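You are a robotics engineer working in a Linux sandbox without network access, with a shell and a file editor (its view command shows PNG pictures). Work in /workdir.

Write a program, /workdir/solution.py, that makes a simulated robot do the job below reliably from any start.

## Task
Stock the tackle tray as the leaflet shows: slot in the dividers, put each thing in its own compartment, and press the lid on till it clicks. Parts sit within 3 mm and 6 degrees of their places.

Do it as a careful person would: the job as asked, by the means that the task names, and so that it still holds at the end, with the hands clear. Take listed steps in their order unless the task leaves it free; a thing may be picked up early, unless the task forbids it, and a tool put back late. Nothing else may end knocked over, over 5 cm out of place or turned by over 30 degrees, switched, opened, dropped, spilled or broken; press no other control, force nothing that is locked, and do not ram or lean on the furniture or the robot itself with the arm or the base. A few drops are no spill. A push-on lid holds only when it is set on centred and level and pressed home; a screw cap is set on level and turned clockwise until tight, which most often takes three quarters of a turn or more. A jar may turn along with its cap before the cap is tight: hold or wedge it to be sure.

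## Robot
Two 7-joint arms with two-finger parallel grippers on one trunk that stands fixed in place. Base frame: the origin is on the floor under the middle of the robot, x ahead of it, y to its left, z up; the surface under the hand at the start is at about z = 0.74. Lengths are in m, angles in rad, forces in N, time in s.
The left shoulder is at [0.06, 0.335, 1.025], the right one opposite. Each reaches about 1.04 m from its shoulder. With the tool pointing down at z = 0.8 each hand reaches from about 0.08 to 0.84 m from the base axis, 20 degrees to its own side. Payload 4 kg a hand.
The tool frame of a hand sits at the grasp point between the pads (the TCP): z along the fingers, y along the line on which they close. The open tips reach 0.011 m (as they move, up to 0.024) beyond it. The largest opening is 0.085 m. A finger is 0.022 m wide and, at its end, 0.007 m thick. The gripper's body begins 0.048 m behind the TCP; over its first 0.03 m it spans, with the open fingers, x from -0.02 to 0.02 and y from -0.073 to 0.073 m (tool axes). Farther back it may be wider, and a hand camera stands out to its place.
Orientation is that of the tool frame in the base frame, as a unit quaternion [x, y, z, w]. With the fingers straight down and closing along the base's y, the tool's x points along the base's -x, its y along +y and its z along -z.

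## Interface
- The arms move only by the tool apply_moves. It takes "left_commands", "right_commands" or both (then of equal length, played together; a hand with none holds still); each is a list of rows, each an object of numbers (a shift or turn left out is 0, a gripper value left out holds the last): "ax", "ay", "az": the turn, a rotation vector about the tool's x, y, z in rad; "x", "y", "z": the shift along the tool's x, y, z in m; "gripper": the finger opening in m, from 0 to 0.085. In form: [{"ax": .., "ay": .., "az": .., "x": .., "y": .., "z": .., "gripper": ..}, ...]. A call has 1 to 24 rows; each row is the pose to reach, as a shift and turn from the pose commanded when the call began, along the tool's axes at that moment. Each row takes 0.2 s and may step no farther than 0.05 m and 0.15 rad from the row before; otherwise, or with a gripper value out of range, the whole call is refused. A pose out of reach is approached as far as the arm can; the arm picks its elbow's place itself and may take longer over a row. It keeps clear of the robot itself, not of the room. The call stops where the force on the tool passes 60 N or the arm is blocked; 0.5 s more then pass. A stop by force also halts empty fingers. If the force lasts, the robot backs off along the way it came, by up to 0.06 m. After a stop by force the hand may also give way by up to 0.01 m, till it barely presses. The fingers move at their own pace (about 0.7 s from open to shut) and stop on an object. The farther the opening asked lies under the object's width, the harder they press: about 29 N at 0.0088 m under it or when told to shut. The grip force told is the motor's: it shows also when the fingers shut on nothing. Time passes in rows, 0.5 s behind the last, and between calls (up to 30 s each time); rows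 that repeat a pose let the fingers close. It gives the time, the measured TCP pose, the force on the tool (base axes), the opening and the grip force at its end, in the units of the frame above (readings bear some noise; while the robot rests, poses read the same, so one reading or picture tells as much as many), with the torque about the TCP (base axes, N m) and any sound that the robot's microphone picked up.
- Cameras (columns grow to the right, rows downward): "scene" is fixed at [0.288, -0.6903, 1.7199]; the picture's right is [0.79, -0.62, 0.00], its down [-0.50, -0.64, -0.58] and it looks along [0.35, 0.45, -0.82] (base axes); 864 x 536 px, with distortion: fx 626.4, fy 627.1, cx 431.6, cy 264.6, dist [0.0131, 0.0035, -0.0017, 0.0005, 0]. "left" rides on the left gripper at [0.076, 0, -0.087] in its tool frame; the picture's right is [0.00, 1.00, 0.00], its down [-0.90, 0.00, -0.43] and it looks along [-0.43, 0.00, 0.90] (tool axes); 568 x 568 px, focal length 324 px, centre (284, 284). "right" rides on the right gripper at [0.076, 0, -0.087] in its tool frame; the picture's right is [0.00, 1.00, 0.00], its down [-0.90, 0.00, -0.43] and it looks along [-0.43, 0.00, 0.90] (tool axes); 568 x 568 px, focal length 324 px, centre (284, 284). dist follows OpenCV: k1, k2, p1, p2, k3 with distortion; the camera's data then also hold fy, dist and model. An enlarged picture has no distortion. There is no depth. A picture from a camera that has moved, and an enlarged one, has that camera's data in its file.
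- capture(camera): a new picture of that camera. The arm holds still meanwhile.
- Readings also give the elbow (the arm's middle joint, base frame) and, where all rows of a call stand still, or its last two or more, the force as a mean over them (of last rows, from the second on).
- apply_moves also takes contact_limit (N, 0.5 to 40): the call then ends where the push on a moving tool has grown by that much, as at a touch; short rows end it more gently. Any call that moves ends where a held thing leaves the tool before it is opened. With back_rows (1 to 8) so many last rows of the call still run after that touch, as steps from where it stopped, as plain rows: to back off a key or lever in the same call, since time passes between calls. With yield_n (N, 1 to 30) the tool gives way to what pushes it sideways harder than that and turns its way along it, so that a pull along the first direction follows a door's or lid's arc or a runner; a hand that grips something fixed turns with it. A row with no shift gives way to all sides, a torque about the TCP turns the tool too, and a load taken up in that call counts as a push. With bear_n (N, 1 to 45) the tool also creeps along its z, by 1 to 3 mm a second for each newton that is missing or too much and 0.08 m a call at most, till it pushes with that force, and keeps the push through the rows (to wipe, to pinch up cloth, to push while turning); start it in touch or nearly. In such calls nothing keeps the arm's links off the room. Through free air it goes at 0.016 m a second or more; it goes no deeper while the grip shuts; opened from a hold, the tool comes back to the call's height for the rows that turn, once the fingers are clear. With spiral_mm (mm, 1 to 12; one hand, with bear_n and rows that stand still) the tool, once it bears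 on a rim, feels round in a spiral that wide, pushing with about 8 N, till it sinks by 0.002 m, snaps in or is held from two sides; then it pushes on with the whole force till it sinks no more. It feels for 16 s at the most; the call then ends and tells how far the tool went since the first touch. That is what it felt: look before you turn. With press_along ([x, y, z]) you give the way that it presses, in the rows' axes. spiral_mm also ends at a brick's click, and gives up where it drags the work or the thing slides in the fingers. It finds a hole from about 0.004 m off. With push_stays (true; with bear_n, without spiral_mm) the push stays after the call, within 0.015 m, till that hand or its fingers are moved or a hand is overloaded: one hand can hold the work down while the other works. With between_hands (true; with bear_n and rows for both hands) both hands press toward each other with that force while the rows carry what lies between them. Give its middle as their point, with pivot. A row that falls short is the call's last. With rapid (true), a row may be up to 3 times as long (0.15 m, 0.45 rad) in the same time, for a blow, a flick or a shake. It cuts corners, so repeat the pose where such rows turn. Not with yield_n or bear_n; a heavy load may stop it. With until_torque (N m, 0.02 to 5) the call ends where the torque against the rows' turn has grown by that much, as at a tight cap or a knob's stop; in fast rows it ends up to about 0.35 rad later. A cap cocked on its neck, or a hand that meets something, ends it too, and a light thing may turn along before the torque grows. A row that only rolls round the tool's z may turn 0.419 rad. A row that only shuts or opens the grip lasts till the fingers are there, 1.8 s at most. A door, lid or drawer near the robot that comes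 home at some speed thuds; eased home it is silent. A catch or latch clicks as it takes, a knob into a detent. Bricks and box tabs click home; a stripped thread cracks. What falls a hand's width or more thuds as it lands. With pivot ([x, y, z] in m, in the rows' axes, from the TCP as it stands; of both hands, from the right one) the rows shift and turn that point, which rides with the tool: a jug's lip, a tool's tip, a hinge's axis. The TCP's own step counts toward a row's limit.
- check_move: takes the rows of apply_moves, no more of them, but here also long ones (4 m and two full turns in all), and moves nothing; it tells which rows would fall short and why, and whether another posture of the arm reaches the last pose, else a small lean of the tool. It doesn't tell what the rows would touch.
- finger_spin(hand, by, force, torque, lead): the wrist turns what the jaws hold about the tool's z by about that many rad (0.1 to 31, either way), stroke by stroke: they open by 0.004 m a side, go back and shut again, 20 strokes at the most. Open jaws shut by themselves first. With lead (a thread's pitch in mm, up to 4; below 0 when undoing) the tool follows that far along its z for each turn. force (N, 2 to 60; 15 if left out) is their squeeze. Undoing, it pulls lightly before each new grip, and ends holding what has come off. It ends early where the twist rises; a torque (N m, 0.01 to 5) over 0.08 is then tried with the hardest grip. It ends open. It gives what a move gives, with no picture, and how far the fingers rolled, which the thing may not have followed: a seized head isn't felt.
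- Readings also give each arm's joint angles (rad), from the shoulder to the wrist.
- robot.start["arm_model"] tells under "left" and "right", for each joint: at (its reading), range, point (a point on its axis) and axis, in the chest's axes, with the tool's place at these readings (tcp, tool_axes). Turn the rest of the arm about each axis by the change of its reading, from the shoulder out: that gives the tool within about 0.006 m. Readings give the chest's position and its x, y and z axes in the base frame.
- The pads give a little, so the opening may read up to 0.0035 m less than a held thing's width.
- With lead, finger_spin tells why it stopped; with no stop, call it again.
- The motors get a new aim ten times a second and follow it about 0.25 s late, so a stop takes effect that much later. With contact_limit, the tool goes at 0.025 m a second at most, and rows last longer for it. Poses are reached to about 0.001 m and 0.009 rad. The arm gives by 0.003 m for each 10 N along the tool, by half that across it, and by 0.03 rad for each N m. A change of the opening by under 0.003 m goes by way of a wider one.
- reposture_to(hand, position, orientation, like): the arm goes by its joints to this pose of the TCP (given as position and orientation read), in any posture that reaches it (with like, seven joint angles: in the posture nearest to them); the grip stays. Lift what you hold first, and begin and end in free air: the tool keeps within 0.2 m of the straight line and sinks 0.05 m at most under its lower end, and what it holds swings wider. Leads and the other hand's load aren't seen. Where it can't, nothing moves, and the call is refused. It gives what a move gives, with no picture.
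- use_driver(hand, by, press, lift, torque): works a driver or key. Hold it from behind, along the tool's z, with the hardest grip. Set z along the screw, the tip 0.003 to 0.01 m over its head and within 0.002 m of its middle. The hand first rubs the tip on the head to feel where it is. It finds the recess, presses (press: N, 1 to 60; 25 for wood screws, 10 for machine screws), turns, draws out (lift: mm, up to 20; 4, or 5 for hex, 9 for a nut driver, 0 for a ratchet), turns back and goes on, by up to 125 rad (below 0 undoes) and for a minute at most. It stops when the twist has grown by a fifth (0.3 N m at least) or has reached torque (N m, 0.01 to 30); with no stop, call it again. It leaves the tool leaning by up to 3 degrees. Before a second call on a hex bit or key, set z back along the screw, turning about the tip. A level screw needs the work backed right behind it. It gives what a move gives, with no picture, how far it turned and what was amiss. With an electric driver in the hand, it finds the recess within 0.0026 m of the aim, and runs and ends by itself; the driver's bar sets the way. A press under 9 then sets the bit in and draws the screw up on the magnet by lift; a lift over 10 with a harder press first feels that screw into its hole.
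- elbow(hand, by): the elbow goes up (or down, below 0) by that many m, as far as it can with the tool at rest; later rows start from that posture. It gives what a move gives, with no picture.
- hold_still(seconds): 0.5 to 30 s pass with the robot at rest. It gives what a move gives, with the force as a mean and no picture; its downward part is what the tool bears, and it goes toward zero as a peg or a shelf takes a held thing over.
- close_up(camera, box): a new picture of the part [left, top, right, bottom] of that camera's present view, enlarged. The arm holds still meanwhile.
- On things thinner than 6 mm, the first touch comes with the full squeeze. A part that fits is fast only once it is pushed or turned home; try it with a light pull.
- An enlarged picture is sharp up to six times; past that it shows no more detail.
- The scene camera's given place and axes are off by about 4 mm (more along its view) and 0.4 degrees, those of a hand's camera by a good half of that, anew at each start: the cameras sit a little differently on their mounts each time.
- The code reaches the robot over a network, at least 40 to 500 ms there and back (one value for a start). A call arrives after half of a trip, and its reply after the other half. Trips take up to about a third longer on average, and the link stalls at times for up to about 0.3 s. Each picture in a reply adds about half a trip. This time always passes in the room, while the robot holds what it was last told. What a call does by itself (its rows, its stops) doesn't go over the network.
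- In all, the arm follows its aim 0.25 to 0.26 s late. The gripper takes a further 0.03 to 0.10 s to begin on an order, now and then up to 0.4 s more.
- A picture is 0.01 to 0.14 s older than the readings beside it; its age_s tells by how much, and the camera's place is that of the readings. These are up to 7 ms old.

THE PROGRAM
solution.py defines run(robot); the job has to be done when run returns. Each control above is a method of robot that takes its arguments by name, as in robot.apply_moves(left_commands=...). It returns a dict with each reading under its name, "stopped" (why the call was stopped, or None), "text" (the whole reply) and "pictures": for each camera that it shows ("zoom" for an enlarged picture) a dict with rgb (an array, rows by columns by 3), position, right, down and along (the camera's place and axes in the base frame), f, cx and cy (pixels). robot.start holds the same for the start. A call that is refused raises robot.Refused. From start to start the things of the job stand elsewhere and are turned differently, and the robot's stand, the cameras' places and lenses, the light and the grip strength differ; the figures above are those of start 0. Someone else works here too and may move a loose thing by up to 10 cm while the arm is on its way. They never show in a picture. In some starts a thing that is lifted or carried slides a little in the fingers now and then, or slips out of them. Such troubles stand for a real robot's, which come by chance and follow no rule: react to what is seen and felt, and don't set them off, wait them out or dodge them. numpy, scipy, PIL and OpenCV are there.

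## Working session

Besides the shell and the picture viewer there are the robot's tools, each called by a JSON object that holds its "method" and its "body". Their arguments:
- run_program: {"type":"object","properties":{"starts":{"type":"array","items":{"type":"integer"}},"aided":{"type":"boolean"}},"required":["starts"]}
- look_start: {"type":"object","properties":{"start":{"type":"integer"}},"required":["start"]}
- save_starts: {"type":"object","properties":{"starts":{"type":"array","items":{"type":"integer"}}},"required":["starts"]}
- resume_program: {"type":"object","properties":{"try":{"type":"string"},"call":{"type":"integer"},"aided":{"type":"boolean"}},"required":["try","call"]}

Start 0 reads:
t: 0.0
left_position: [0.4309, 0.1612, 1.0941]
left_orientation: [0.0, 1.0, 0.0, 0.0]
left_contact_force: [-0.2, -0.1, 0.7]
left_torque: [0.03, -0.04, -0.04]
left_finger_gap: 0.0852
left_gripper_force: 0.2
left_joint angles: [-0.002, 0.276, -0.581, 1.428, 0.15, 1.482, 2.567]
left_elbow: [0.1693, 0.3378, 1.4292]
right_position: [0.5169, -0.1677, 1.0104]
right_orientation: [0.0, 1.0, 0.0, 0.0]
right_contact_force: [0.3, 0.0, -0.3]
right_torque: [-0.02, 0.01, 0.0]
right_finger_gap: 0.085
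right_gripper_force: 0.1
right_joint angles: [-0.089, 0.546, -0.721, 1.377, 0.36, 1.351, 2.505]
right_elbow: [0.2719, -0.3555, 1.3874]
chest position: [-0.0001, 0.0, 1.0248]
chest axes: [[1.0, 0.0004, 0.0], [-0.0004, 1.0, 0.0], [0.0, 0.0, 1.0]]
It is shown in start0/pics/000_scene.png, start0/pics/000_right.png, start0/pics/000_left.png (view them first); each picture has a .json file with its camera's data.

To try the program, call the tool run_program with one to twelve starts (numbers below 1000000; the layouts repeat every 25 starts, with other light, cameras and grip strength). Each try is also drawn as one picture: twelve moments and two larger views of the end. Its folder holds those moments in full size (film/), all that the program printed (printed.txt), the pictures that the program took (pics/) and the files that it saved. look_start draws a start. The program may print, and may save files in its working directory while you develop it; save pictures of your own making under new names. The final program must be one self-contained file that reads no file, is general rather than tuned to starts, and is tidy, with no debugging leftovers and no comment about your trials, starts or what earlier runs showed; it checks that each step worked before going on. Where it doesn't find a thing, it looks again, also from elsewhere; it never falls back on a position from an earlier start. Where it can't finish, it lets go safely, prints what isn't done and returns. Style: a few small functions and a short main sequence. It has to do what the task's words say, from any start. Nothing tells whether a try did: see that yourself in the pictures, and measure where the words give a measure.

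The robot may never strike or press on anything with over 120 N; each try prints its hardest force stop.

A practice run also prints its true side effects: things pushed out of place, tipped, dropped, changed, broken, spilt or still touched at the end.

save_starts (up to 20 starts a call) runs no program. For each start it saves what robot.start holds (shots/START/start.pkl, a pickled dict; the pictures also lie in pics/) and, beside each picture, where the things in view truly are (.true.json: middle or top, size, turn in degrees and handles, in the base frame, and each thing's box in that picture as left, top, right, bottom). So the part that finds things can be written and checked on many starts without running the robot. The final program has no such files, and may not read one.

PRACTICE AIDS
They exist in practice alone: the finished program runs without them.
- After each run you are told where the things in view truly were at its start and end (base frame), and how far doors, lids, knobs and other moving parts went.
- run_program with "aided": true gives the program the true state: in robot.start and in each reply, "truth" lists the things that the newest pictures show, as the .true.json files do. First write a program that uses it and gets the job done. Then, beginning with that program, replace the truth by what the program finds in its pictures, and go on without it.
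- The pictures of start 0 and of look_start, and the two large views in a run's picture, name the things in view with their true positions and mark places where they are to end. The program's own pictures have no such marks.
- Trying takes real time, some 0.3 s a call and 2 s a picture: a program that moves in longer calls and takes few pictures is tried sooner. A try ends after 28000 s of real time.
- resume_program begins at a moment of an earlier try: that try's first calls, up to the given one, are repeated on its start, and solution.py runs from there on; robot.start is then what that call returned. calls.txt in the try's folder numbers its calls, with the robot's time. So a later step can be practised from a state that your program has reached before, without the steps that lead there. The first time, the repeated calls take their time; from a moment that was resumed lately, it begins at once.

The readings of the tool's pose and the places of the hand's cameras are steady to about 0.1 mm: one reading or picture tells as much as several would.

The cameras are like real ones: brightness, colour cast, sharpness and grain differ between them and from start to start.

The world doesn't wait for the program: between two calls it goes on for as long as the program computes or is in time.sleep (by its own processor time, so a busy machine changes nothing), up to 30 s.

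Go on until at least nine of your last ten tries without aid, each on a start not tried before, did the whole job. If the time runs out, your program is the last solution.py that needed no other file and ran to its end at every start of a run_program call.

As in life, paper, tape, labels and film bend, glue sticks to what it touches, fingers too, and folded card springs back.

```bash
cd /workdir; ls -laR . | head -50; cat start0/pics/*.json; nproc; free -g; python3 -c "import cv2, scipy, numpy; print(cv2.__version__, scipy.__version__, numpy.__version__)"
```

```text
.:
total 16
drwxr-xr-x  4 agent agent 4096 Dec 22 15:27 .
drwxr-xr-x 22 root  root  4096 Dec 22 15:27 ..
drwxr-xr-x  2 agent agent 4096 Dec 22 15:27 pics
drwxr-xr-x  3 agent agent 4096 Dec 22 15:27 start0

./pics:
total 8
drwxr-xr-x 2 agent agent 4096 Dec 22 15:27 .
drwxr-xr-x 4 agent agent 4096 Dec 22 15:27 ..

./start0:
total 12
drwxr-xr-x 3 agent agent 4096 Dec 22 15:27 .
drwxr-xr-x 4 agent agent 4096 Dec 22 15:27 ..
drwxr-xr-x 2 agent agent 4096 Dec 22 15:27 pics

./start0/pics:
total 1500
drwxr-xr-x 2 agent agent   4096 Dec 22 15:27 .
drwxr-xr-x 3 agent agent   4096 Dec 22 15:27 ..
-rw-r--r-- 1 agent agent    193 Jan  1  1970 000_left.json
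-rw-r--r-- 1 agent agent 424158 Jan  1  1970 000_left.png
-rw-r--r-- 1 agent agent    196 Jan  1  1970 000_right.json
-rw-r--r-- 1 agent agent 420642 Jan  1  1970 000_right.png
-rw-r--r-- 1 agent agent    275 Jan  1  1970 000_scene.json
-rw-r--r-- 1 agent agent 664459 Jan  1  1970 000_scene.png
{"position": [0.3552, 0.1613, 1.1807], "right": [-0.0004, 1.0, 0.0009], "down": [0.9025, -0.0, 0.4308], "along": [0.4308, 0.0009, -0.9025], "f": 323.8, "cx": 284.0, "cy": 284.0, "age_s": 0.021}{"position": [0.441, -0.1673, 1.0979], "right": [-0.0003, 1.0, 0.0011], "down": [0.9023, -0.0002, 0.4311], "along": [0.4311, 0.0012, -0.9023], "f": 323.8, "cx": 284.0, "cy": 284.0, "age_s": 0.018}{"position": [0.288, -0.6903, 1.7199], "right": [0.788, -0.6157, 0.0], "down": [-0.5033, -0.6442, -0.5759], "along": [0.3546, 0.4538, -0.8175], "f": 626.4, "cx": 431.6, "cy": 264.6, "fy": 627.1, "dist": [0.0131, 0.0035, -0.0017, 0.0005, 0], "model": "radial", "age_s": 0.092}2
               total        used        free      shared  buff/cache   available
Mem:               3           0           3           0           0           3
Swap:              0           0           0
4.12.0 1.16.1 2.3.5
```

View /workdir/start0/pics/000_scene.png

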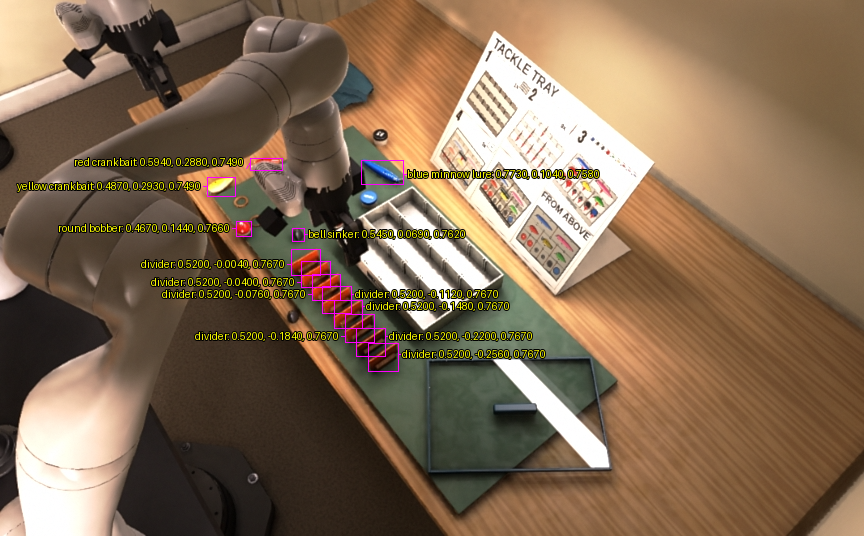

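View /workdir/start0/pics/000_right.png

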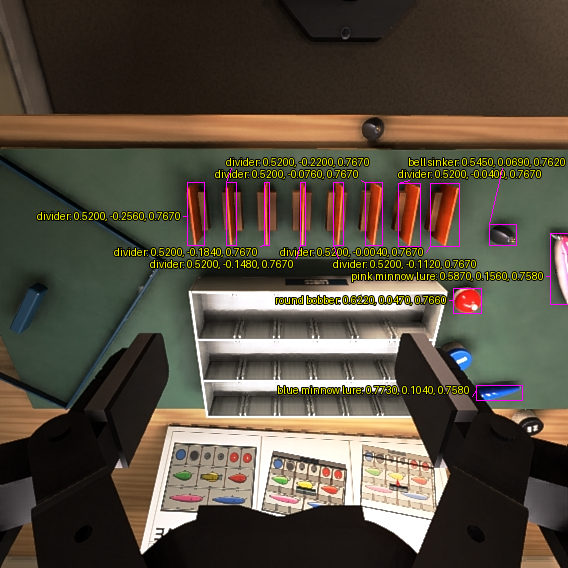

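View /workdir/start0/pics/000_left.png

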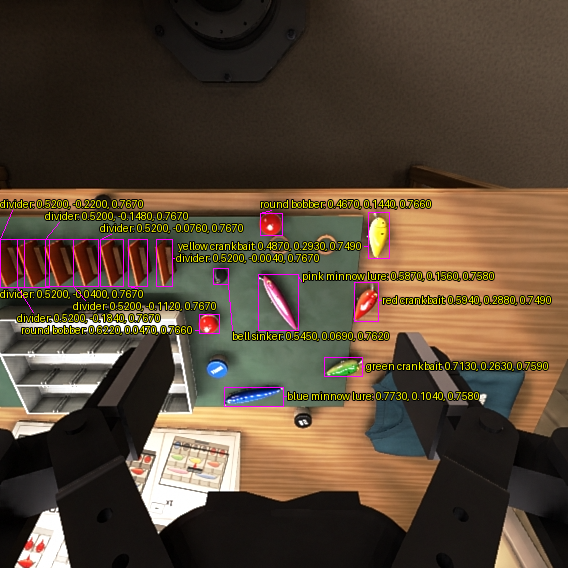

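{"method": "save_starts", "body": {"starts": [0,1,2,3,4,5,6,7,8,9,10,11]}}

```text
shots/0: start.pkl, pics/000_scene.true.json, pics/000_right.true.json, pics/000_left.true.json
shots/1: start.pkl, pics/000_scene.true.json, pics/000_right.true.json, pics/000_left.true.json
shots/2: start.pkl, pics/000_scene.true.json, pics/000_right.true.json, pics/000_left.true.json
shots/3: start.pkl, pics/000_scene.true.json, pics/000_right.true.json, pics/000_left.true.json
shots/4: start.pkl, pics/000_scene.true.json, pics/000_right.true.json, pics/000_left.true.json
shots/5: start.pkl, pics/000_scene.true.json, pics/000_right.true.json, pics/000_left.true.json
shots/6: start.pkl, pics/000_scene.true.json, pics/000_right.true.json, pics/000_left.true.json
shots/7: start.pkl, pics/000_scene.true.json, pics/000_right.true.json, pics/000_left.true.json
shots/8: start.pkl, pics/000_scene.true.json, pics/000_right.true.json, pics/000_left.true.json
shots/9: start.pkl, pics/000_scene.true.json, pics/000_right.true.json, pics/000_left.true.json
shots/10: start.pkl, pics/000_scene.true.json, pics/000_right.true.json, pics/000_left.true.json
shots/11: start.pkl, pics/000_scene.true.json, pics/000_right.true.json, pics/000_left.true.json
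```

{"method": "look_start", "body": {"start": 1}}

```text
t: 0.0
left_position: [0.4212, 0.1842, 1.1021]
left_orientation: [0.0, 1.0, 0.0, 0.0]
left_contact_force: [-0.2, 0.0, 0.6]
left_torque: [0.01, 0.03, -0.02]
left_finger_gap: 0.0852
left_gripper_force: 0.1
left_joint angles: [-0.072, 0.229, -0.583, 1.459, 0.126, 1.492, 2.632]
left_elbow: [0.1523, 0.3433, 1.4359]
right_position: [0.496, -0.2229, 1.0437]
right_orientation: [0.0, 1.0, 0.0, 0.001]
right_contact_force: [0.0, -0.1, 0.4]
right_torque: [0.01, -0.01, 0.02]
right_finger_gap: 0.085
right_gripper_force: 0.0
right_joint angles: [-0.41, 0.557, -1.101, 1.421, 0.494, 1.459, 2.461]
right_elbow: [0.2566, -0.4245, 1.3842]
chest position: [-0.0002, 0.0001, 1.0248]
chest axes: [[1.0, 0.0004, 0.0], [-0.0004, 1.0, 0.0], [0.0, 0.0, 1.0]]
pictures: runs/002_start1/pics/000_scene.png, runs/002_start1/pics/000_right.png, runs/002_start1/pics/000_left.png
```

```bash
cd /workdir; for f in shots/0/pics/*.true.json; do echo $f; cat $f; echo; done; python3 -c "
import pickle
d=pickle.load(open('shots/0/start.pkl','rb'))
for k,v in d.items():
    if k=='pictures':
        for c,p in v.items(): print(c,{a:(b if a!='rgb' else b.shape) for a,b in p.items()})
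    else: print(k,repr(v))
"
```

```text
shots/0/pics/000_left.true.json
{"time_s": 0.0, "things": [{"name": "divider", "centre": [0.52, -0.004, 0.767], "size": [0.057, 0.002, 0.034], "yaw": 0.0, "tilt": 0, "foot_top_z": [0.75, 0.784], "box": [156, 239, 172, 286]}, {"name": "divider", "centre": [0.52, -0.04, 0.767], "size": [0.057, 0.002, 0.034], "yaw": 0.0, "tilt": 0, "foot_top_z": [0.75, 0.784], "box": [128, 239, 147, 286]}, {"name": "divider", "centre": [0.52, -0.076, 0.767], "size": [0.057, 0.002, 0.034], "yaw": 0.0, "tilt": 0, "foot_top_z": [0.75, 0.784], "box": [100, 239, 123, 286]}, {"name": "divider", "centre": [0.52, -0.112, 0.767], "size": [0.057, 0.002, 0.034], "yaw": 0.0, "tilt": 0, "foot_top_z": [0.75, 0.784], "box": [73, 239, 98, 286]}, {"name": "divider", "centre": [0.52, -0.148, 0.767], "size": [0.057, 0.002, 0.034], "yaw": 0.0, "tilt": 0, "foot_top_z": [0.75, 0.784], "box": [45, 239, 73, 286]}, {"name": "divider", "centre": [0.52, -0.184, 0.767], "size": [0.057, 0.002, 0.034], "yaw": 0.0, "tilt": 0, "foot_top_z": [0.75, 0.784], "box": [17, 239, 49, 287]}, {"name": "divider", "centre": [0.52, -0.22, 0.767], "size": [0.057, 0.002, 0.034], "yaw": 0.0, "tilt": 0, "foot_top_z": [0.75, 0.784], "box": [0, 239, 24, 287]}, {"name": "divider", "centre": [0.52, -0.256, 0.767], "size": [0.057, 0.002, 0.034], "yaw": 0.0, "tilt": 0, "foot_top_z": [0.75, 0.784]}, {"name": "blue minnow lure", "centre": [0.773, 0.104, 0.758], "size": [0.106, 0.019, 0.016], "yaw": 105.0, "tilt": 0, "foot_top_z": [0.75, 0.766], "box": [224, 387, 283, 406]}, {"name": "pink minnow lure", "centre": [0.587, 0.156, 0.758], "size": [0.106, 0.019, 0.016], "yaw": 27.0, "tilt": 0, "foot_top_z": [0.75, 0.766], "box": [258, 274, 298, 330]}, {"name": "red crankbait", "centre": [0.594, 0.288, 0.749],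 "size": [0.064, 0.026, 0.018], "yaw": -25.0, "tilt": 0, "foot_top_z": [0.74, 0.758], "box": [354, 282, 378, 321]}, {"name": "yellow crankbait", "centre": [0.487, 0.293, 0.749], "size": [0.064, 0.026, 0.018], "yaw": 1.0, "tilt": 0, "foot_top_z": [0.74, 0.758], "box": [368, 212, 389, 258]}, {"name": "green crankbait", "centre": [0.713, 0.263, 0.759], "size": [0.064, 0.026, 0.018], "yaw": -68.0, "tilt": 0, "foot_top_z": [0.75, 0.768], "box": [324, 357, 362, 376]}, {"name": "round bobber", "centre": [0.467, 0.144, 0.766], "size": [0.029, 0.029, 0.032], "yaw": 32.0, "tilt": 0, "foot_top_z": [0.75, 0.781], "box": [260, 213, 282, 235]}, {"name": "round bobber", "centre": [0.622, 0.047, 0.766], "size": [0.029, 0.029, 0.032], "yaw": -171.0, "tilt": 0, "foot_top_z": [0.75, 0.781], "box": [199, 314, 219, 333]}, {"name": "bell sinker", "centre": [0.545, 0.069, 0.762], "size": [0.02, 0.02, 0.024], "yaw": 113.0, "tilt": 0, "foot_top_z": [0.75, 0.774], "box": [213, 268, 228, 284]}]}
shots/0/pics/000_right.true.json
{"time_s": 0.0, "things": [{"name": "divider", "centre": [0.52, -0.004, 0.767], "size": [0.057, 0.002, 0.034], "yaw": 0.0, "tilt": 0, "foot_top_z": [0.75, 0.784], "box": [430, 183, 459, 246]}, {"name": "divider", "centre": [0.52, -0.04, 0.767], "size": [0.057, 0.002, 0.034], "yaw": 0.0, "tilt": 0, "foot_top_z": [0.75, 0.784], "box": [398, 183, 420, 246]}, {"name": "divider", "centre": [0.52, -0.076, 0.767], "size": [0.057, 0.002, 0.034], "yaw": 0.0, "tilt": 0, "foot_top_z": [0.75, 0.784], "box": [365, 182, 382, 245]}, {"name": "divider", "centre": [0.52, -0.112, 0.767], "size": [0.057, 0.002, 0.034], "yaw": 0.0, "tilt": 0, "foot_top_z": [0.75, 0.784], "box": [333, 182, 343, 245]}, {"name": "divider", "centre": [0.52, -0.148, 0.767], "size": [0.057, 0.002, 0.034], "yaw": 0.0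, "tilt": 0, "foot_top_z": [0.75, 0.784], "box": [300, 182, 305, 245]}, {"name": "divider", "centre": [0.52, -0.184, 0.767], "size": [0.057, 0.002, 0.034], "yaw": 0.0, "tilt": 0, "foot_top_z": [0.75, 0.784], "box": [264, 182, 269, 245]}, {"name": "divider", "centre": [0.52, -0.22, 0.767], "size": [0.057, 0.002, 0.034], "yaw": 0.0, "tilt": 0, "foot_top_z": [0.75, 0.784], "box": [226, 182, 236, 245]}, {"name": "divider", "centre": [0.52, -0.256, 0.767], "size": [0.057, 0.002, 0.034], "yaw": 0.0, "tilt": 0, "foot_top_z": [0.75, 0.784], "box": [187, 182, 204, 245]}, {"name": "blue minnow lure", "centre": [0.773, 0.104, 0.758], "size": [0.106, 0.019, 0.016], "yaw": 105.0, "tilt": 0, "foot_top_z": [0.75, 0.766], "box": [476, 385, 522, 400]}, {"name": "pink minnow lure", "centre": [0.587, 0.156, 0.758], "size": [0.106, 0.019, 0.016], "yaw": 27.0, "tilt": 0, "foot_top_z": [0.75, 0.766], "box": [550, 233, 568, 304]}, {"name": "red crankbait", "centre": [0.594, 0.288, 0.749], "size": [0.064, 0.026, 0.018], "yaw": -25.0, "tilt": 0, "foot_top_z": [0.74, 0.758]}, {"name": "yellow crankbait", "centre": [0.487, 0.293, 0.749], "size": [0.064, 0.026, 0.018], "yaw": 1.0, "tilt": 0, "foot_top_z": [0.74, 0.758]}, {"name": "green crankbait", "centre": [0.713, 0.263, 0.759], "size": [0.064, 0.026, 0.018], "yaw": -68.0, "tilt": 0, "foot_top_z": [0.75, 0.768]}, {"name": "round bobber", "centre": [0.467, 0.144, 0.766], "size": [0.029, 0.029, 0.032], "yaw": 32.0, "tilt": 0, "foot_top_z": [0.75, 0.781]}, {"name": "round bobber", "centre": [0.622, 0.047, 0.766], "size": [0.029, 0.029, 0.032], "yaw": -171.0, "tilt": 0, "foot_top_z": [0.75, 0.781], "box": [453, 288, 481, 313]}, {"name": "bell sinker", "centre": [0.545, 0.069, 0.762], "size": [0.02, 0.02, 0.024], "yaw": 113.0, "tilt": 0, "foot_top_z":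 [0.75, 0.774], "box": [489, 224, 516, 245]}]}
shots/0/pics/000_scene.true.json
{"time_s": 0.0, "things": [{"name": "divider", "centre": [0.52, -0.004, 0.767], "size": [0.057, 0.002, 0.034], "yaw": 0.0, "tilt": 0, "foot_top_z": [0.75, 0.784], "box": [291, 249, 320, 275]}, {"name": "divider", "centre": [0.52, -0.04, 0.767], "size": [0.057, 0.002, 0.034], "yaw": 0.0, "tilt": 0, "foot_top_z": [0.75, 0.784], "box": [301, 261, 330, 287]}, {"name": "divider", "centre": [0.52, -0.076, 0.767], "size": [0.057, 0.002, 0.034], "yaw": 0.0, "tilt": 0, "foot_top_z": [0.75, 0.784], "box": [312, 274, 340, 300]}, {"name": "divider", "centre": [0.52, -0.112, 0.767], "size": [0.057, 0.002, 0.034], "yaw": 0.0, "tilt": 0, "foot_top_z": [0.75, 0.784], "box": [322, 286, 351, 313]}, {"name": "divider", "centre": [0.52, -0.148, 0.767], "size": [0.057, 0.002, 0.034], "yaw": 0.0, "tilt": 0, "foot_top_z": [0.75, 0.784], "box": [334, 300, 362, 328]}, {"name": "divider", "centre": [0.52, -0.184, 0.767], "size": [0.057, 0.002, 0.034], "yaw": 0.0, "tilt": 0, "foot_top_z": [0.75, 0.784], "box": [345, 314, 374, 342]}, {"name": "divider", "centre": [0.52, -0.22, 0.767], "size": [0.057, 0.002, 0.034], "yaw": 0.0, "tilt": 0, "foot_top_z": [0.75, 0.784], "box": [356, 328, 385, 356]}, {"name": "divider", "centre": [0.52, -0.256, 0.767], "size": [0.057, 0.002, 0.034], "yaw": 0.0, "tilt": 0, "foot_top_z": [0.75, 0.784], "box": [368, 343, 398, 371]}, {"name": "blue minnow lure", "centre": [0.773, 0.104, 0.758], "size": [0.106, 0.019, 0.016], "yaw": 105.0, "tilt": 0, "foot_top_z": [0.75, 0.766], "box": [361, 160, 403, 184]}, {"name": "pink minnow lure", "centre": [0.587, 0.156, 0.758], "size": [0.106, 0.019, 0.016], "yaw": 27.0, "tilt": 0, "foot_top_z": [0.75, 0.766]}, {"name": "red crankbait", "centre": [0.594,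 0.288, 0.749], "size": [0.064, 0.026, 0.018], "yaw": -25.0, "tilt": 0, "foot_top_z": [0.74, 0.758], "box": [250, 158, 282, 170]}, {"name": "yellow crankbait", "centre": [0.487, 0.293, 0.749], "size": [0.064, 0.026, 0.018], "yaw": 1.0, "tilt": 0, "foot_top_z": [0.74, 0.758], "box": [207, 177, 235, 196]}, {"name": "green crankbait", "centre": [0.713, 0.263, 0.759], "size": [0.064, 0.026, 0.018], "yaw": -68.0, "tilt": 0, "foot_top_z": [0.75, 0.768]}, {"name": "round bobber", "centre": [0.467, 0.144, 0.766], "size": [0.029, 0.029, 0.032], "yaw": 32.0, "tilt": 0, "foot_top_z": [0.75, 0.781], "box": [236, 221, 251, 236]}, {"name": "round bobber", "centre": [0.622, 0.047, 0.766], "size": [0.029, 0.029, 0.032], "yaw": -171.0, "tilt": 0, "foot_top_z": [0.75, 0.781]}, {"name": "bell sinker", "centre": [0.545, 0.069, 0.762], "size": [0.02, 0.02, 0.024], "yaw": 113.0, "tilt": 0, "foot_top_z": [0.75, 0.774], "box": [292, 228, 304, 241]}]}
stopped None
text 't: 0.0\nleft_position: [0.4309, 0.1612, 1.0941]\nleft_orientation: [0.0, 1.0, 0.0, 0.0]\nleft_contact_force: [-0.2, -0.1, 0.7]\nleft_torque: [0.03, -0.04, -0.04]\nleft_finger_gap: 0.0852\nleft_gripper_force: 0.2\nleft_joint angles: [-0.002, 0.276, -0.581, 1.428, 0.15, 1.482, 2.567]\nleft_elbow: [0.1693, 0.3378, 1.4292]\nright_position: [0.5169, -0.1677, 1.0104]\nright_orientation: [0.0, 1.0, 0.0, 0.0]\nright_contact_force: [0.3, 0.0, -0.3]\nright_torque: [-0.02, 0.01, 0.0]\nright_finger_gap: 0.085\nright_gripper_force: 0.1\nright_joint angles: [-0.089, 0.546, -0.721, 1.377, 0.36, 1.351, 2.505]\nright_elbow: [0.2719, -0.3555, 1.3874]\nchest position: [-0.0001, 0.0, 1.0248]\nchest axes: [[1.0, 0.0004, 0.0], [-0.0004, 1.0, 0.0], [0.0, 0.0, 1.0]]'
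t 0.0
left_position [0.4309, 0.1612, 1.0941]
left_orientation [0.0, 1.0, 0.0, 0.0]
left_contact_force [-0.2, -0.1, 0.7]
left_torque [0.03, -0.04, -0.04]
left_finger_gap 0.0852
left_gripper_force 0.2
left_joint angles [-0.002, 0.276, -0.581, 1.428, 0.15, 1.482, 2.567]
left_elbow [0.1693, 0.3378, 1.4292]
right_position [0.5169, -0.1677, 1.0104]
right_orientation [0.0, 1.0, 0.0, 0.0]
right_contact_force [0.3, 0.0, -0.3]
right_torque [-0.02, 0.01, 0.0]
right_finger_gap 0.085
right_gripper_force 0.1
right_joint angles [-0.089, 0.546, -0.721, 1.377, 0.36, 1.351, 2.505]
right_elbow [0.2719, -0.3555, 1.3874]
chest position [-0.0001, 0.0, 1.0248]
chest axes [[1.0, 0.0004, 0.0], [-0.0004, 1.0, 0.0], [0.0, 0.0, 1.0]]
scene {'position': array([ 0.288 , -0.6903,  1.7199]), 'right': array([ 0.788 , -0.6157,  0.    ]), 'down': array([-0.5033, -0.6442, -0.5759]), 'along': array([ 0.3546,  0.4538, -0.8175]), 'f': 626.4, 'cx': 431.6, 'cy': 264.6, 'fy': 627.1, 'dist': array([ 0.0131,  0.0035, -0.0017,  0.0005,  0.    ]), 'model': 'radial', 'age_s': 0.092, 'rgb': (536, 864, 3)}
right {'position': array([ 0.441 , -0.1673,  1.0979]), 'right': array([-3.0e-04,  1.0e+00,  1.1e-03]), 'down': array([ 9.023e-01, -2.000e-04,  4.311e-01]), 'along': array([ 0.4311,  0.0012, -0.9023]), 'f': 323.8, 'cx': 284.0, 'cy': 284.0, 'age_s': 0.018, 'rgb': (568, 568, 3)}
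left {'position': array([0.3552, 0.1613, 1.1807]), 'right': array([-4.e-04,  1.e+00,  9.e-04]), 'down': array([ 0.9025, -0.    ,  0.4308]), 'along': array([ 4.308e-01,  9.000e-04, -9.025e-01]), 'f': 323.8, 'cx': 284.0, 'cy': 284.0, 'age_s': 0.021, 'rgb': (568, 568, 3)}
arm_model {'left': {'at': [-0.00192, 0.27629, -0.5805, 1.42803, 0.1508, 1.48178, 2.56668], 'range': [[-3.05433, 3.05433], [-2.19911, 2.19911], [-3.05433, 3.05433], [0.03491, 2.53073], [-3.05433, 3.05433], [-2.04204, 2.04204], [-3.05433, 3.05433]], 'point': [[0.06, 0.33, -0.1284], [0.06, 0.3354, 0.0], [0.1174, 0.3419, 0.2024], [0.1714, 0.3366, 0.4058], [0.3423, 0.2185, 0.3882], [0.4308, 0.161, 0.3788], [0.4307, 0.1609, 0.2113]], 'axis': [[0.0, 0.0, -1.0], [-0.002, 1.0, 0.0], [0.2728, 0.0005, 0.9621], [0.526, 0.8372, -0.1496], [0.8362, -0.5412, -0.0888], [0.5434, 0.8395, 0.0], [0.0001, 0.0, -1.0]], 'slides': [False, False, False, False, False, False, False], 'tcp': [0.4307, 0.1609, 0.0693], 'tool_axes': [[-1.0, -0.0004, -0.0001], [-0.0004, 1.0, 0.0], [0.0001, 0.0, -1.0]]}, 'right': {'at': [-0.08814, 0.54681, -0.72117, 1.37689, 0.35954, 1.35019, 2.50402], 'range': [[-3.05433, 3.05433], [-2.19911, 2.19911], [-3.05433, 3.05433], [0.03491, 2.53073], [-3.05433, 3.05433], [-2.04204, 2.04204], [-3.05433, 3.05433]], 'point': [[0.06, -0.33, -0.1284], [0.0595, -0.3354, 0.0], [0.1679, -0.3513, 0.1797], [0.2737, -0.3559, 0.3616], [0.4339, -0.2297, 0.3183], [0.5169, -0.168, 0.2951], [0.5168, -0.1678, 0.1277]], 'axis': [[0.0, 0.0, 1.0], [0.088, 0.9961, 0.0], [-0.5179, 0.0458, -0.8542], [-0.4957, 0.7978, 0.3433], [-0.784, -0.5811, 0.2185], [-0.5955, 0.8033, -0.0001], [-0.0003, -0.0001, 1.0]], 'slides': [False, False, False, False, False, False, False], 'tcp': [0.5169, -0.1678, -0.0144], 'tool_axes': [[-1.0, -0.0003, -0.0003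], [-0.0003, 1.0, 0.0001], [0.0003, 0.0001, -1.0]]}}
```

View /workdir/runs/002_start1/pics/000_scene.png

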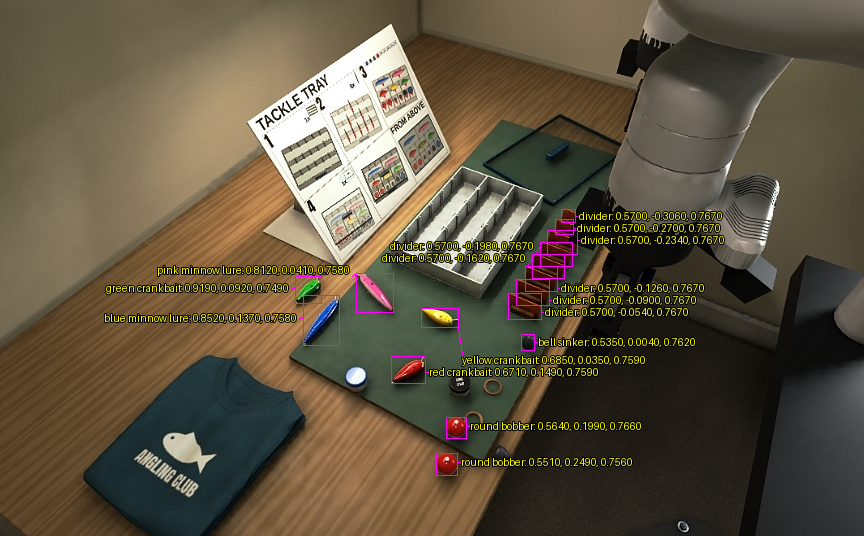

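{"method": "save_starts", "body": {"starts": [12,13,14,15,16,17,18,19,20,21,22,23,24]}}

```text
shots/12: start.pkl, pics/000_scene.true.json, pics/000_right.true.json, pics/000_left.true.json
shots/13: start.pkl, pics/000_scene.true.json, pics/000_right.true.json, pics/000_left.true.json
shots/14: start.pkl, pics/000_scene.true.json, pics/000_right.true.json, pics/000_left.true.json
shots/15: start.pkl, pics/000_scene.true.json, pics/000_right.true.json, pics/000_left.true.json
shots/16: start.pkl, pics/000_scene.true.json, pics/000_right.true.json, pics/000_left.true.json
shots/17: start.pkl, pics/000_scene.true.json, pics/000_right.true.json, pics/000_left.true.json
shots/18: start.pkl, pics/000_scene.true.json, pics/000_right.true.json, pics/000_left.true.json
shots/19: start.pkl, pics/000_scene.true.json, pics/000_right.true.json, pics/000_left.true.json
shots/20: start.pkl, pics/000_scene.true.json, pics/000_right.true.json, pics/000_left.true.json
shots/21: start.pkl, pics/000_scene.true.json, pics/000_right.true.json, pics/000_left.true.json
shots/22: start.pkl, pics/000_scene.true.json, pics/000_right.true.json, pics/000_left.true.json
shots/23: start.pkl, pics/000_scene.true.json, pics/000_right.true.json, pics/000_left.true.json
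shots/24: start.pkl, pics/000_scene.true.json, pics/000_right.true.json, pics/000_left.true.json
```

```bash
cd /workdir; mkdir -p view; cat > mont.py <<'E'
import pickle,cv2,numpy as np,sys
def mont(ims,cols,out,labels=None):
    h=max(i.shape[0] for i in ims); w=max(i.shape[1] for i in ims)
    rows=(len(ims)+cols-1)//cols
    M=np.zeros((rows*h,cols*w,3),np.uint8)
    for k,i in enumerate(ims):
        i=np.ascontiguousarray(i).copy()
        if labels: cv2.putText(i,str(labels[k]),(5,22),0,0.7,(0,255,255),2)
        M[k//cols*h:k//cols*h+i.shape[0],k%cols*w:k%cols*w+i.shape[1]]=i
    cv2.imwrite(out,M[...,::-1])
if __name__=='__main__':
    for g in range(0,25,6):
        ss=list(range(g,min(g+6,25)))
        mont([pickle.load(open(f'shots/{s}/start.pkl','rb'))['pictures']['scene']['rgb'] for s in ss],2,f'view/scene{g}.jpg',ss)
E
python3 mont.py; python3 -c "
import json,pickle
for s in range(25):
    d=pickle.load(open(f'shots/{s}/start.pkl','rb'))
    t=json.load(open(f'shots/{s}/pics/000_scene.true.json'))['things']
    print(s,len(t),'cam',d['pictures']['scene']['position'],d['pictures']['scene']['f'],d['pictures']['left']['f'],d['left_position'],d['right_position'],d['chest position'])
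    dv=[x for x in t if x['name']=='divider']
    print('   ',len(dv),dv[0]['centre'],dv[-1]['centre'],dv[0]['yaw'],dv[0]['size'])
    print('   ',[(x['name'][:8],x['centre']) for x in t if x['name']!='divider'])
"
```

```text
0 16 cam [ 0.288  -0.6903  1.7199] 626.4 323.8 [0.4309, 0.1612, 1.0941] [0.5169, -0.1677, 1.0104] [-0.0001, 0.0, 1.0248]
    8 [0.52, -0.004, 0.767] [0.52, -0.256, 0.767] 0.0 [0.057, 0.002, 0.034]
    [('blue min', [0.773, 0.104, 0.758]), ('pink min', [0.587, 0.156, 0.758]), ('red cran', [0.594, 0.288, 0.749]), ('yellow c', [0.487, 0.293, 0.749]), ('green cr', [0.713, 0.263, 0.759]), ('round bo', [0.467, 0.144, 0.766]), ('round bo', [0.622, 0.047, 0.766]), ('bell sin', [0.545, 0.069, 0.762])]
1 16 cam [0.4055 0.5489 1.5105] 564.4 323.8 [0.4212, 0.1842, 1.1021] [0.496, -0.2229, 1.0437] [-0.0002, 0.0001, 1.0248]
    8 [0.57, -0.054, 0.767] [0.57, -0.306, 0.767] 0.0 [0.057, 0.002, 0.034]
    [('blue min', [0.852, 0.137, 0.758]), ('pink min', [0.812, 0.041, 0.758]), ('red cran', [0.671, 0.149, 0.759]), ('yellow c', [0.685, 0.035, 0.759]), ('green cr', [0.919, 0.092, 0.749]), ('round bo', [0.564, 0.199, 0.766]), ('round bo', [0.551, 0.249, 0.756]), ('bell sin', [0.535, 0.004, 0.762])]
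2 16 cam [ 0.2062 -0.8299  1.672 ] 626.3 323.8 [0.5058, 0.199, 1.0012] [0.4857, -0.2441, 1.0378] [0.0, 0.0, 1.0246]
    8 [0.57, -0.104, 0.767] [0.57, -0.356, 0.767] 0.0 [0.057, 0.002, 0.034]
    [('blue min', [0.874, 0.081, 0.755]), ('pink min', [0.813, -0.025, 0.758]), ('red cran', [0.619, 0.213, 0.749]), ('yellow c', [0.532, -0.048, 0.759]), ('green cr', [0.608, -0.055, 0.759]), ('round bo', [0.619, 0.051, 0.766]), ('round bo', [0.81, 0.035, 0.766]), ('bell sin', [0.913, 0.027, 0.752])]
3 16 cam [0.1312 0.6133 1.4805] 628.1 323.8 [0.5156, 0.3568, 1.018] [0.4512, -0.0883, 1.0684] [0.0001, 0.0001, 1.0247]
    8 [0.47, -0.004, 0.767] [0.47, -0.256, 0.767] 0.0 [0.057, 0.002, 0.034]
    [('blue min', [0.736, 0.141, 0.758]), ('pink min', [0.536, 0.072, 0.758]), ('red cran', [0.627, 0.292, 0.752]), ('yellow c', [0.73, 0.259, 0.759]), ('green cr', [0.539, 0.311, 0.749]), ('round bo', [0.415, 0.232, 0.766]), ('round bo', [0.47, 0.231, 0.766]), ('bell sin', [0.663, 0.162, 0.762])]
4 16 cam [ 0.1183 -0.8053  1.5275] 612.8 323.8 [0.4428, 0.1241, 1.0819] [0.4185, -0.1908, 1.0878] [0.0001, 0.0, 1.0248]
    8 [0.57, -0.104, 0.767] [0.57, -0.356, 0.767] 0.0 [0.057, 0.002, 0.034]
    [('blue min', [0.893, 0.121, 0.747]), ('pink min', [0.774, -0.003, 0.758]), ('red cran', [0.772, 0.135, 0.759]), ('yellow c', [0.673, 0.069, 0.759]), ('green cr', [0.676, 0.15, 0.759]), ('round bo', [0.849, 0.002, 0.766]), ('round bo', [0.517, 0.054, 0.766]), ('bell sin', [0.741, 0.196, 0.752])]
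5 16 cam [ 0.4797 -0.6914  1.7089] 455.3 323.8 [0.4654, 0.2811, 1.012] [0.4495, -0.097, 1.0835] [-0.0, -0.0001, 1.025]
    8 [0.52, 0.046, 0.767] [0.52, -0.206, 0.767] 0.0 [0.057, 0.002, 0.034]
    [('blue min', [0.763, 0.166, 0.758]), ('pink min', [0.662, 0.181, 0.758]), ('red cran', [0.723, 0.304, 0.759]), ('yellow c', [0.866, 0.186, 0.749]), ('green cr', [0.631, 0.352, 0.749]), ('round bo', [0.713, 0.094, 0.766]), ('round bo', [0.462, 0.095, 0.766]), ('bell sin', [0.462, 0.001, 0.762])]
6 16 cam [ 0.1628 -0.1231  1.8595] 697.0 323.8 [0.4544, 0.0695, 1.0708] [0.4384, -0.3213, 1.0865] [-0.0, -0.0001, 1.0247]
    8 [0.47, -0.154, 0.767] [0.47, -0.406, 0.767] 0.0 [0.057, 0.002, 0.034]
    [('blue min', [0.506, -0.008, 0.758]), ('pink min', [0.747, -0.031, 0.758]), ('red cran', [0.668, -0.111, 0.759]), ('yellow c', [0.681, 0.118, 0.759]), ('green cr', [0.621, 0.103, 0.759]), ('round bo', [0.397, 0.152, 0.756]), ('round bo', [0.473, 0.159, 0.756]), ('bell sin', [0.467, 0.043, 0.762])]
7 16 cam [0.1039 0.3688 1.7406] 553.5 323.8 [0.5198, 0.2941, 1.0344] [0.4482, -0.1024, 1.0603] [0.0001, -0.0001, 1.0249]
    8 [0.47, 0.046, 0.767] [0.47, -0.206, 0.767] 0.0 [0.057, 0.002, 0.034]
    [('blue min', [0.481, 0.366, 0.748]), ('pink min', [0.695, 0.167, 0.758]), ('red cran', [0.664, 0.316, 0.759]), ('yellow c', [0.425, 0.169, 0.759]), ('green cr', [0.58, 0.102, 0.759]), ('round bo', [0.562, 0.222, 0.766]), ('round bo', [0.506, 0.085, 0.766]), ('bell sin', [0.458, 0.081, 0.762])]
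8 16 cam [0.1627 0.9524 1.6017] 718.3 323.8 [0.5046, 0.2015, 1.0074] [0.5052, -0.2007, 1.0329] [-0.0002, -0.0, 1.0249]
    8 [0.52, -0.004, 0.767] [0.52, -0.256, 0.767] 0.0 [0.057, 0.002, 0.034]
    [('blue min', [0.744, 0.098, 0.758]), ('pink min', [0.548, 0.312, 0.748]), ('red cran', [0.549, 0.09, 0.759]), ('yellow c', [0.572, 0.211, 0.759]), ('green cr', [0.638, 0.274, 0.758]), ('round bo', [0.647, 0.131, 0.766]), ('round bo', [0.536, 0.146, 0.766]), ('bell sin', [0.707, 0.253, 0.762])]
9 16 cam [ 0.4387 -0.3904  1.8685] 579.0 323.8 [0.3736, 0.0445, 1.0366] [0.4351, -0.3262, 1.0811] [-0.0, 0.0001, 1.0247]
    8 [0.52, -0.154, 0.767] [0.52, -0.406, 0.767] 0.0 [0.057, 0.002, 0.034]
    [('blue min', [0.721, 0.076, 0.758]), ('pink min', [0.833, 0.04, 0.748]), ('red cran', [0.585, 0.056, 0.759]), ('yellow c', [0.611, -0.068, 0.759]), ('green cr', [0.722, -0.066, 0.759]), ('round bo', [0.669, 0.162, 0.756]), ('round bo', [0.528, -0.113, 0.766]), ('bell sin', [0.567, 0.132, 0.752])]
10 16 cam [0.3395 0.6408 1.5512] 614.2 323.8 [0.517, 0.1681, 1.0201] [0.4358, -0.1464, 1.0461] [-0.0001, 0.0001, 1.0246]
    8 [0.47, -0.004, 0.767] [0.47, -0.256, 0.767] 0.0 [0.057, 0.002, 0.034]
    [('blue min', [0.725, 0.097, 0.758]), ('pink min', [0.52, 0.3, 0.753]), ('red cran', [0.734, 0.258, 0.759]), ('yellow c', [0.427, 0.033, 0.759]), ('green cr', [0.418, 0.288, 0.749]), ('round bo', [0.572, 0.131, 0.766]), ('round bo', [0.611, 0.302, 0.753]), ('bell sin', [0.622, 0.101, 0.762])]
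11 16 cam [ 0.3173 -0.1333  1.8767] 645.9 323.8 [0.4129, 0.2031, 1.1007] [0.4842, -0.2468, 1.0324] [0.0, 0.0001, 1.0248]
    8 [0.52, -0.004, 0.767] [0.52, -0.256, 0.767] 0.0 [0.057, 0.002, 0.034]
    [('blue min', [0.831, 0.114, 0.753]), ('pink min', [0.639, 0.294, 0.748]), ('red cran', [0.502, 0.307, 0.749]), ('yellow c', [0.711, 0.169, 0.759]), ('green cr', [0.519, 0.087, 0.759]), ('round bo', [0.447, 0.316, 0.753]), ('round bo', [0.438, -0.014, 0.754]), ('bell sin', [0.772, 0.056, 0.762])]
12 16 cam [-0.2048  1.6592  2.0353] 718.3 323.8 [0.4768, 0.2616, 1.0925] [0.4499, -0.0961, 1.0573] [0.0, -0.0002, 1.0248]
    8 [0.47, -0.004, 0.767] [0.47, -0.256, 0.767] 0.0 [0.057, 0.002, 0.034]
    [('blue min', [0.72, 0.148, 0.758]), ('pink min', [0.783, 0.227, 0.748]), ('red cran', [0.81, 0.134, 0.749]), ('yellow c', [0.659, 0.107, 0.759]), ('green cr', [0.427, 0.283, 0.749]), ('round bo', [0.584, 0.135, 0.766]), ('round bo', [0.63, 0.263, 0.766]), ('bell sin', [0.497, 0.317, 0.752])]
13 16 cam [0.248  0.3582 1.6947] 589.5 323.8 [0.5148, 0.291, 1.0471] [0.5014, -0.2091, 1.011] [0.0, 0.0001, 1.0247]
    8 [0.47, -0.004, 0.767] [0.47, -0.256, 0.767] 0.0 [0.057, 0.002, 0.034]
    [('blue min', [0.733, 0.129, 0.758]), ('pink min', [0.729, 0.265, 0.758]), ('red cran', [0.527, 0.158, 0.759]), ('yellow c', [0.8, 0.163, 0.749]), ('green cr', [0.664, 0.132, 0.759]), ('round bo', [0.481, 0.293, 0.756]), ('round bo', [0.395, 0.183, 0.756]), ('bell sin', [0.597, 0.036, 0.762])]
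14 16 cam [ 0.2725 -0.816   1.6984] 658.4 323.8 [0.5211, 0.1549, 1.031] [0.4923, -0.2304, 1.07] [0.0001, 0.0, 1.025]
    8 [0.52, -0.104, 0.767] [0.52, -0.356, 0.767] 0.0 [0.057, 0.002, 0.034]
    [('blue min', [0.598, 0.207, 0.751]), ('pink min', [0.796, 0.129, 0.758]), ('red cran', [0.495, 0.216, 0.749]), ('yellow c', [0.645, -0.039, 0.759]), ('green cr', [0.446, -0.039, 0.749]), ('round bo', [0.679, 0.158, 0.766]), ('round bo', [0.668, 0.041, 0.766]), ('bell sin', [0.73, 0.063, 0.762])]
15 16 cam [-0.216   0.4555  1.7934] 718.3 323.8 [0.5139, 0.1769, 0.995] [0.4438, -0.3137, 1.0383] [-0.0, -0.0, 1.0249]
    8 [0.47, -0.154, 0.767] [0.47, -0.406, 0.767] 0.0 [0.057, 0.002, 0.034]
    [('blue min', [0.727, 0.105, 0.758]), ('pink min', [0.662, 0.053, 0.758]), ('red cran', [0.508, -0.055, 0.759]), ('yellow c', [0.55, 0.144, 0.749]), ('green cr', [0.777, 0.072, 0.75]), ('round bo', [0.552, 0.046, 0.766]), ('round bo', [0.395, -0.223, 0.756]), ('bell sin', [0.725, -0.023, 0.762])]
16 16 cam [0.1013 0.1989 1.6326] 618.1 323.8 [0.5254, 0.1383, 1.0056] [0.5123, -0.3617, 0.9978] [-0.0001, 0.0, 1.0249]
    8 [0.52, -0.154, 0.767] [0.52, -0.406, 0.767] 0.0 [0.057, 0.002, 0.034]
    [('blue min', [0.67, 0.09, 0.758]), ('pink min', [0.732, -0.092, 0.758]), ('red cran', [0.496, -0.061, 0.759]), ('yellow c', [0.561, 0.167, 0.749]), ('green cr', [0.829, 0.0, 0.749]), ('round bo', [0.737, 0.137, 0.756]), ('round bo', [0.48, 0.142, 0.754]), ('bell sin', [0.604, 0.115, 0.762])]
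17 16 cam [ 0.1869 -0.8176  1.593 ] 624.2 323.8 [0.427, 0.1705, 1.1015] [0.46, -0.2897, 1.0498] [0.0002, 0.0, 1.0247]
    8 [0.47, -0.104, 0.767] [0.47, -0.356, 0.767] 0.0 [0.057, 0.002, 0.034]
    [('blue min', [0.773, 0.052, 0.755]), ('pink min', [0.665, 0.067, 0.758]), ('red cran', [0.597, 0.191, 0.749]), ('yellow c', [0.499, -0.037, 0.759]), ('green cr', [0.541, 0.057, 0.759]), ('round bo', [0.447, 0.192, 0.756]), ('round bo', [0.739, -0.06, 0.766]), ('bell sin', [0.658, -0.05, 0.762])]
18 16 cam [ 0.283  -0.7816  1.6948] 556.7 323.8 [0.5097, 0.1885, 1.0493] [0.4018, -0.2237, 1.0905] [0.0001, -0.0001, 1.0248]
    8 [0.52, -0.104, 0.767] [0.52, -0.356, 0.767] 0.0 [0.057, 0.002, 0.034]
    [('blue min', [0.77, 0.048, 0.758]), ('pink min', [0.533, 0.136, 0.758]), ('red cran', [0.497, -0.062, 0.759]), ('yellow c', [0.652, 0.101, 0.759]), ('green cr', [0.683, 0.185, 0.754]), ('round bo', [0.502, 0.025, 0.766]), ('round bo', [0.601, 0.19, 0.756]), ('bell sin', [0.839, 0.059, 0.752])]
19 16 cam [0.4022 0.606  1.4893] 565.9 323.8 [0.4363, 0.1451, 1.0903] [0.4243, -0.1773, 1.1025] [-0.0, 0.0001, 1.0248]
    8 [0.52, -0.054, 0.767] [0.52, -0.306, 0.767] 0.0 [0.057, 0.002, 0.034]
    [('blue min', [0.697, 0.016, 0.758]), ('pink min', [0.848, 0.157, 0.748]), ('red cran', [0.584, 0.076, 0.759]), ('yellow c', [0.556, 0.252, 0.749]), ('green cr', [0.672, 0.258, 0.749]), ('round bo', [0.783, 0.049, 0.766]), ('round bo', [0.78, 0.209, 0.766]), ('bell sin', [0.432, 0.12, 0.749])]
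20 16 cam [0.116  0.8701 1.7616] 718.3 323.8 [0.4187, 0.1902, 1.0733] [0.4475, -0.1065, 1.1008] [0.0, 0.0001, 1.0248]
    8 [0.52, 0.046, 0.767] [0.52, -0.206, 0.767] 0.0 [0.057, 0.002, 0.034]
    [('blue min', [0.446, 0.147, 0.748]), ('pink min', [0.817, 0.198, 0.756]), ('red cran', [0.586, 0.11, 0.759]), ('yellow c', [0.463, -0.05, 0.759]), ('green cr', [0.668, 0.291, 0.759]), ('round bo', [0.513, 0.133, 0.766]), ('round bo', [0.621, 0.183, 0.766]), ('bell sin', [0.577, 0.213, 0.762])]
21 16 cam [ 0.1209 -0.1531  2.1528] 718.3 323.8 [0.4689, 0.2749, 1.0583] [0.5173, -0.1665, 0.9971] [-0.0, -0.0001, 1.0247]
    8 [0.47, -0.004, 0.767] [0.47, -0.256, 0.767] 0.0 [0.057, 0.002, 0.034]
    [('blue min', [0.763, 0.207, 0.757]), ('pink min', [0.555, 0.089, 0.758]), ('red cran', [0.508, 0.253, 0.759]), ('yellow c', [0.631, 0.047, 0.759]), ('green cr', [0.672, 0.118, 0.759]), ('round bo', [0.629, 0.193, 0.766]), ('round bo', [0.477, 0.048, 0.766]), ('bell sin', [0.721, 0.256, 0.762])]
22 16 cam [0.1557 0.5715 1.2842] 718.3 323.8 [0.4418, 0.1264, 1.0585] [0.4901, -0.2353, 0.995] [0.0001, -0.0001, 1.0248]
    8 [0.47, -0.104, 0.767] [0.47, -0.356, 0.767] 0.0 [0.057, 0.002, 0.034]
    [('blue min', [0.793, 0.014, 0.751]), ('pink min', [0.635, -0.026, 0.758]), ('red cran', [0.715, 0.159, 0.759]), ('yellow c', [0.597, 0.138, 0.759]), ('green cr', [0.52, 0.118, 0.759]), ('round bo', [0.662, 0.1, 0.766]), ('round bo', [0.418, -0.051, 0.766]), ('bell sin', [0.785, 0.099, 0.752])]
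23 16 cam [-0.114   0.5402  1.9546] 718.3 323.8 [0.4241, 0.3403, 1.0767] [0.5376, -0.0792, 0.9931] [0.0, -0.0001, 1.0247]
    8 [0.47, 0.046, 0.767] [0.47, -0.206, 0.767] 0.0 [0.057, 0.002, 0.034]
    [('blue min', [0.52, 0.264, 0.758]), ('pink min', [0.698, 0.152, 0.758]), ('red cran', [0.525, 0.364, 0.749]), ('yellow c', [0.553, 0.133, 0.759]), ('green cr', [0.783, 0.262, 0.75]), ('round bo', [0.672, 0.318, 0.766]), ('round bo', [0.563, 0.186, 0.766]), ('bell sin', [0.388, 0.005, 0.749])]
24 16 cam [0.0122 0.2878 1.6134] 638.1 323.8 [0.5337, 0.1024, 1.0014] [0.4766, -0.2616, 1.0104] [0.0001, -0.0, 1.0249]
    8 [0.47, -0.104, 0.767] [0.47, -0.356, 0.767] 0.0 [0.057, 0.002, 0.034]
    [('blue min', [0.72, 0.048, 0.758]), ('pink min', [0.665, 0.048, 0.758]), ('red cran', [0.79, 0.099, 0.749]), ('yellow c', [0.6, 0.023, 0.759]), ('green cr', [0.682, 0.192, 0.749]), ('round bo', [0.558, 0.186, 0.756]), ('round bo', [0.439, 0.153, 0.766]), ('bell sin', [0.621, 0.091, 0.762])]
```

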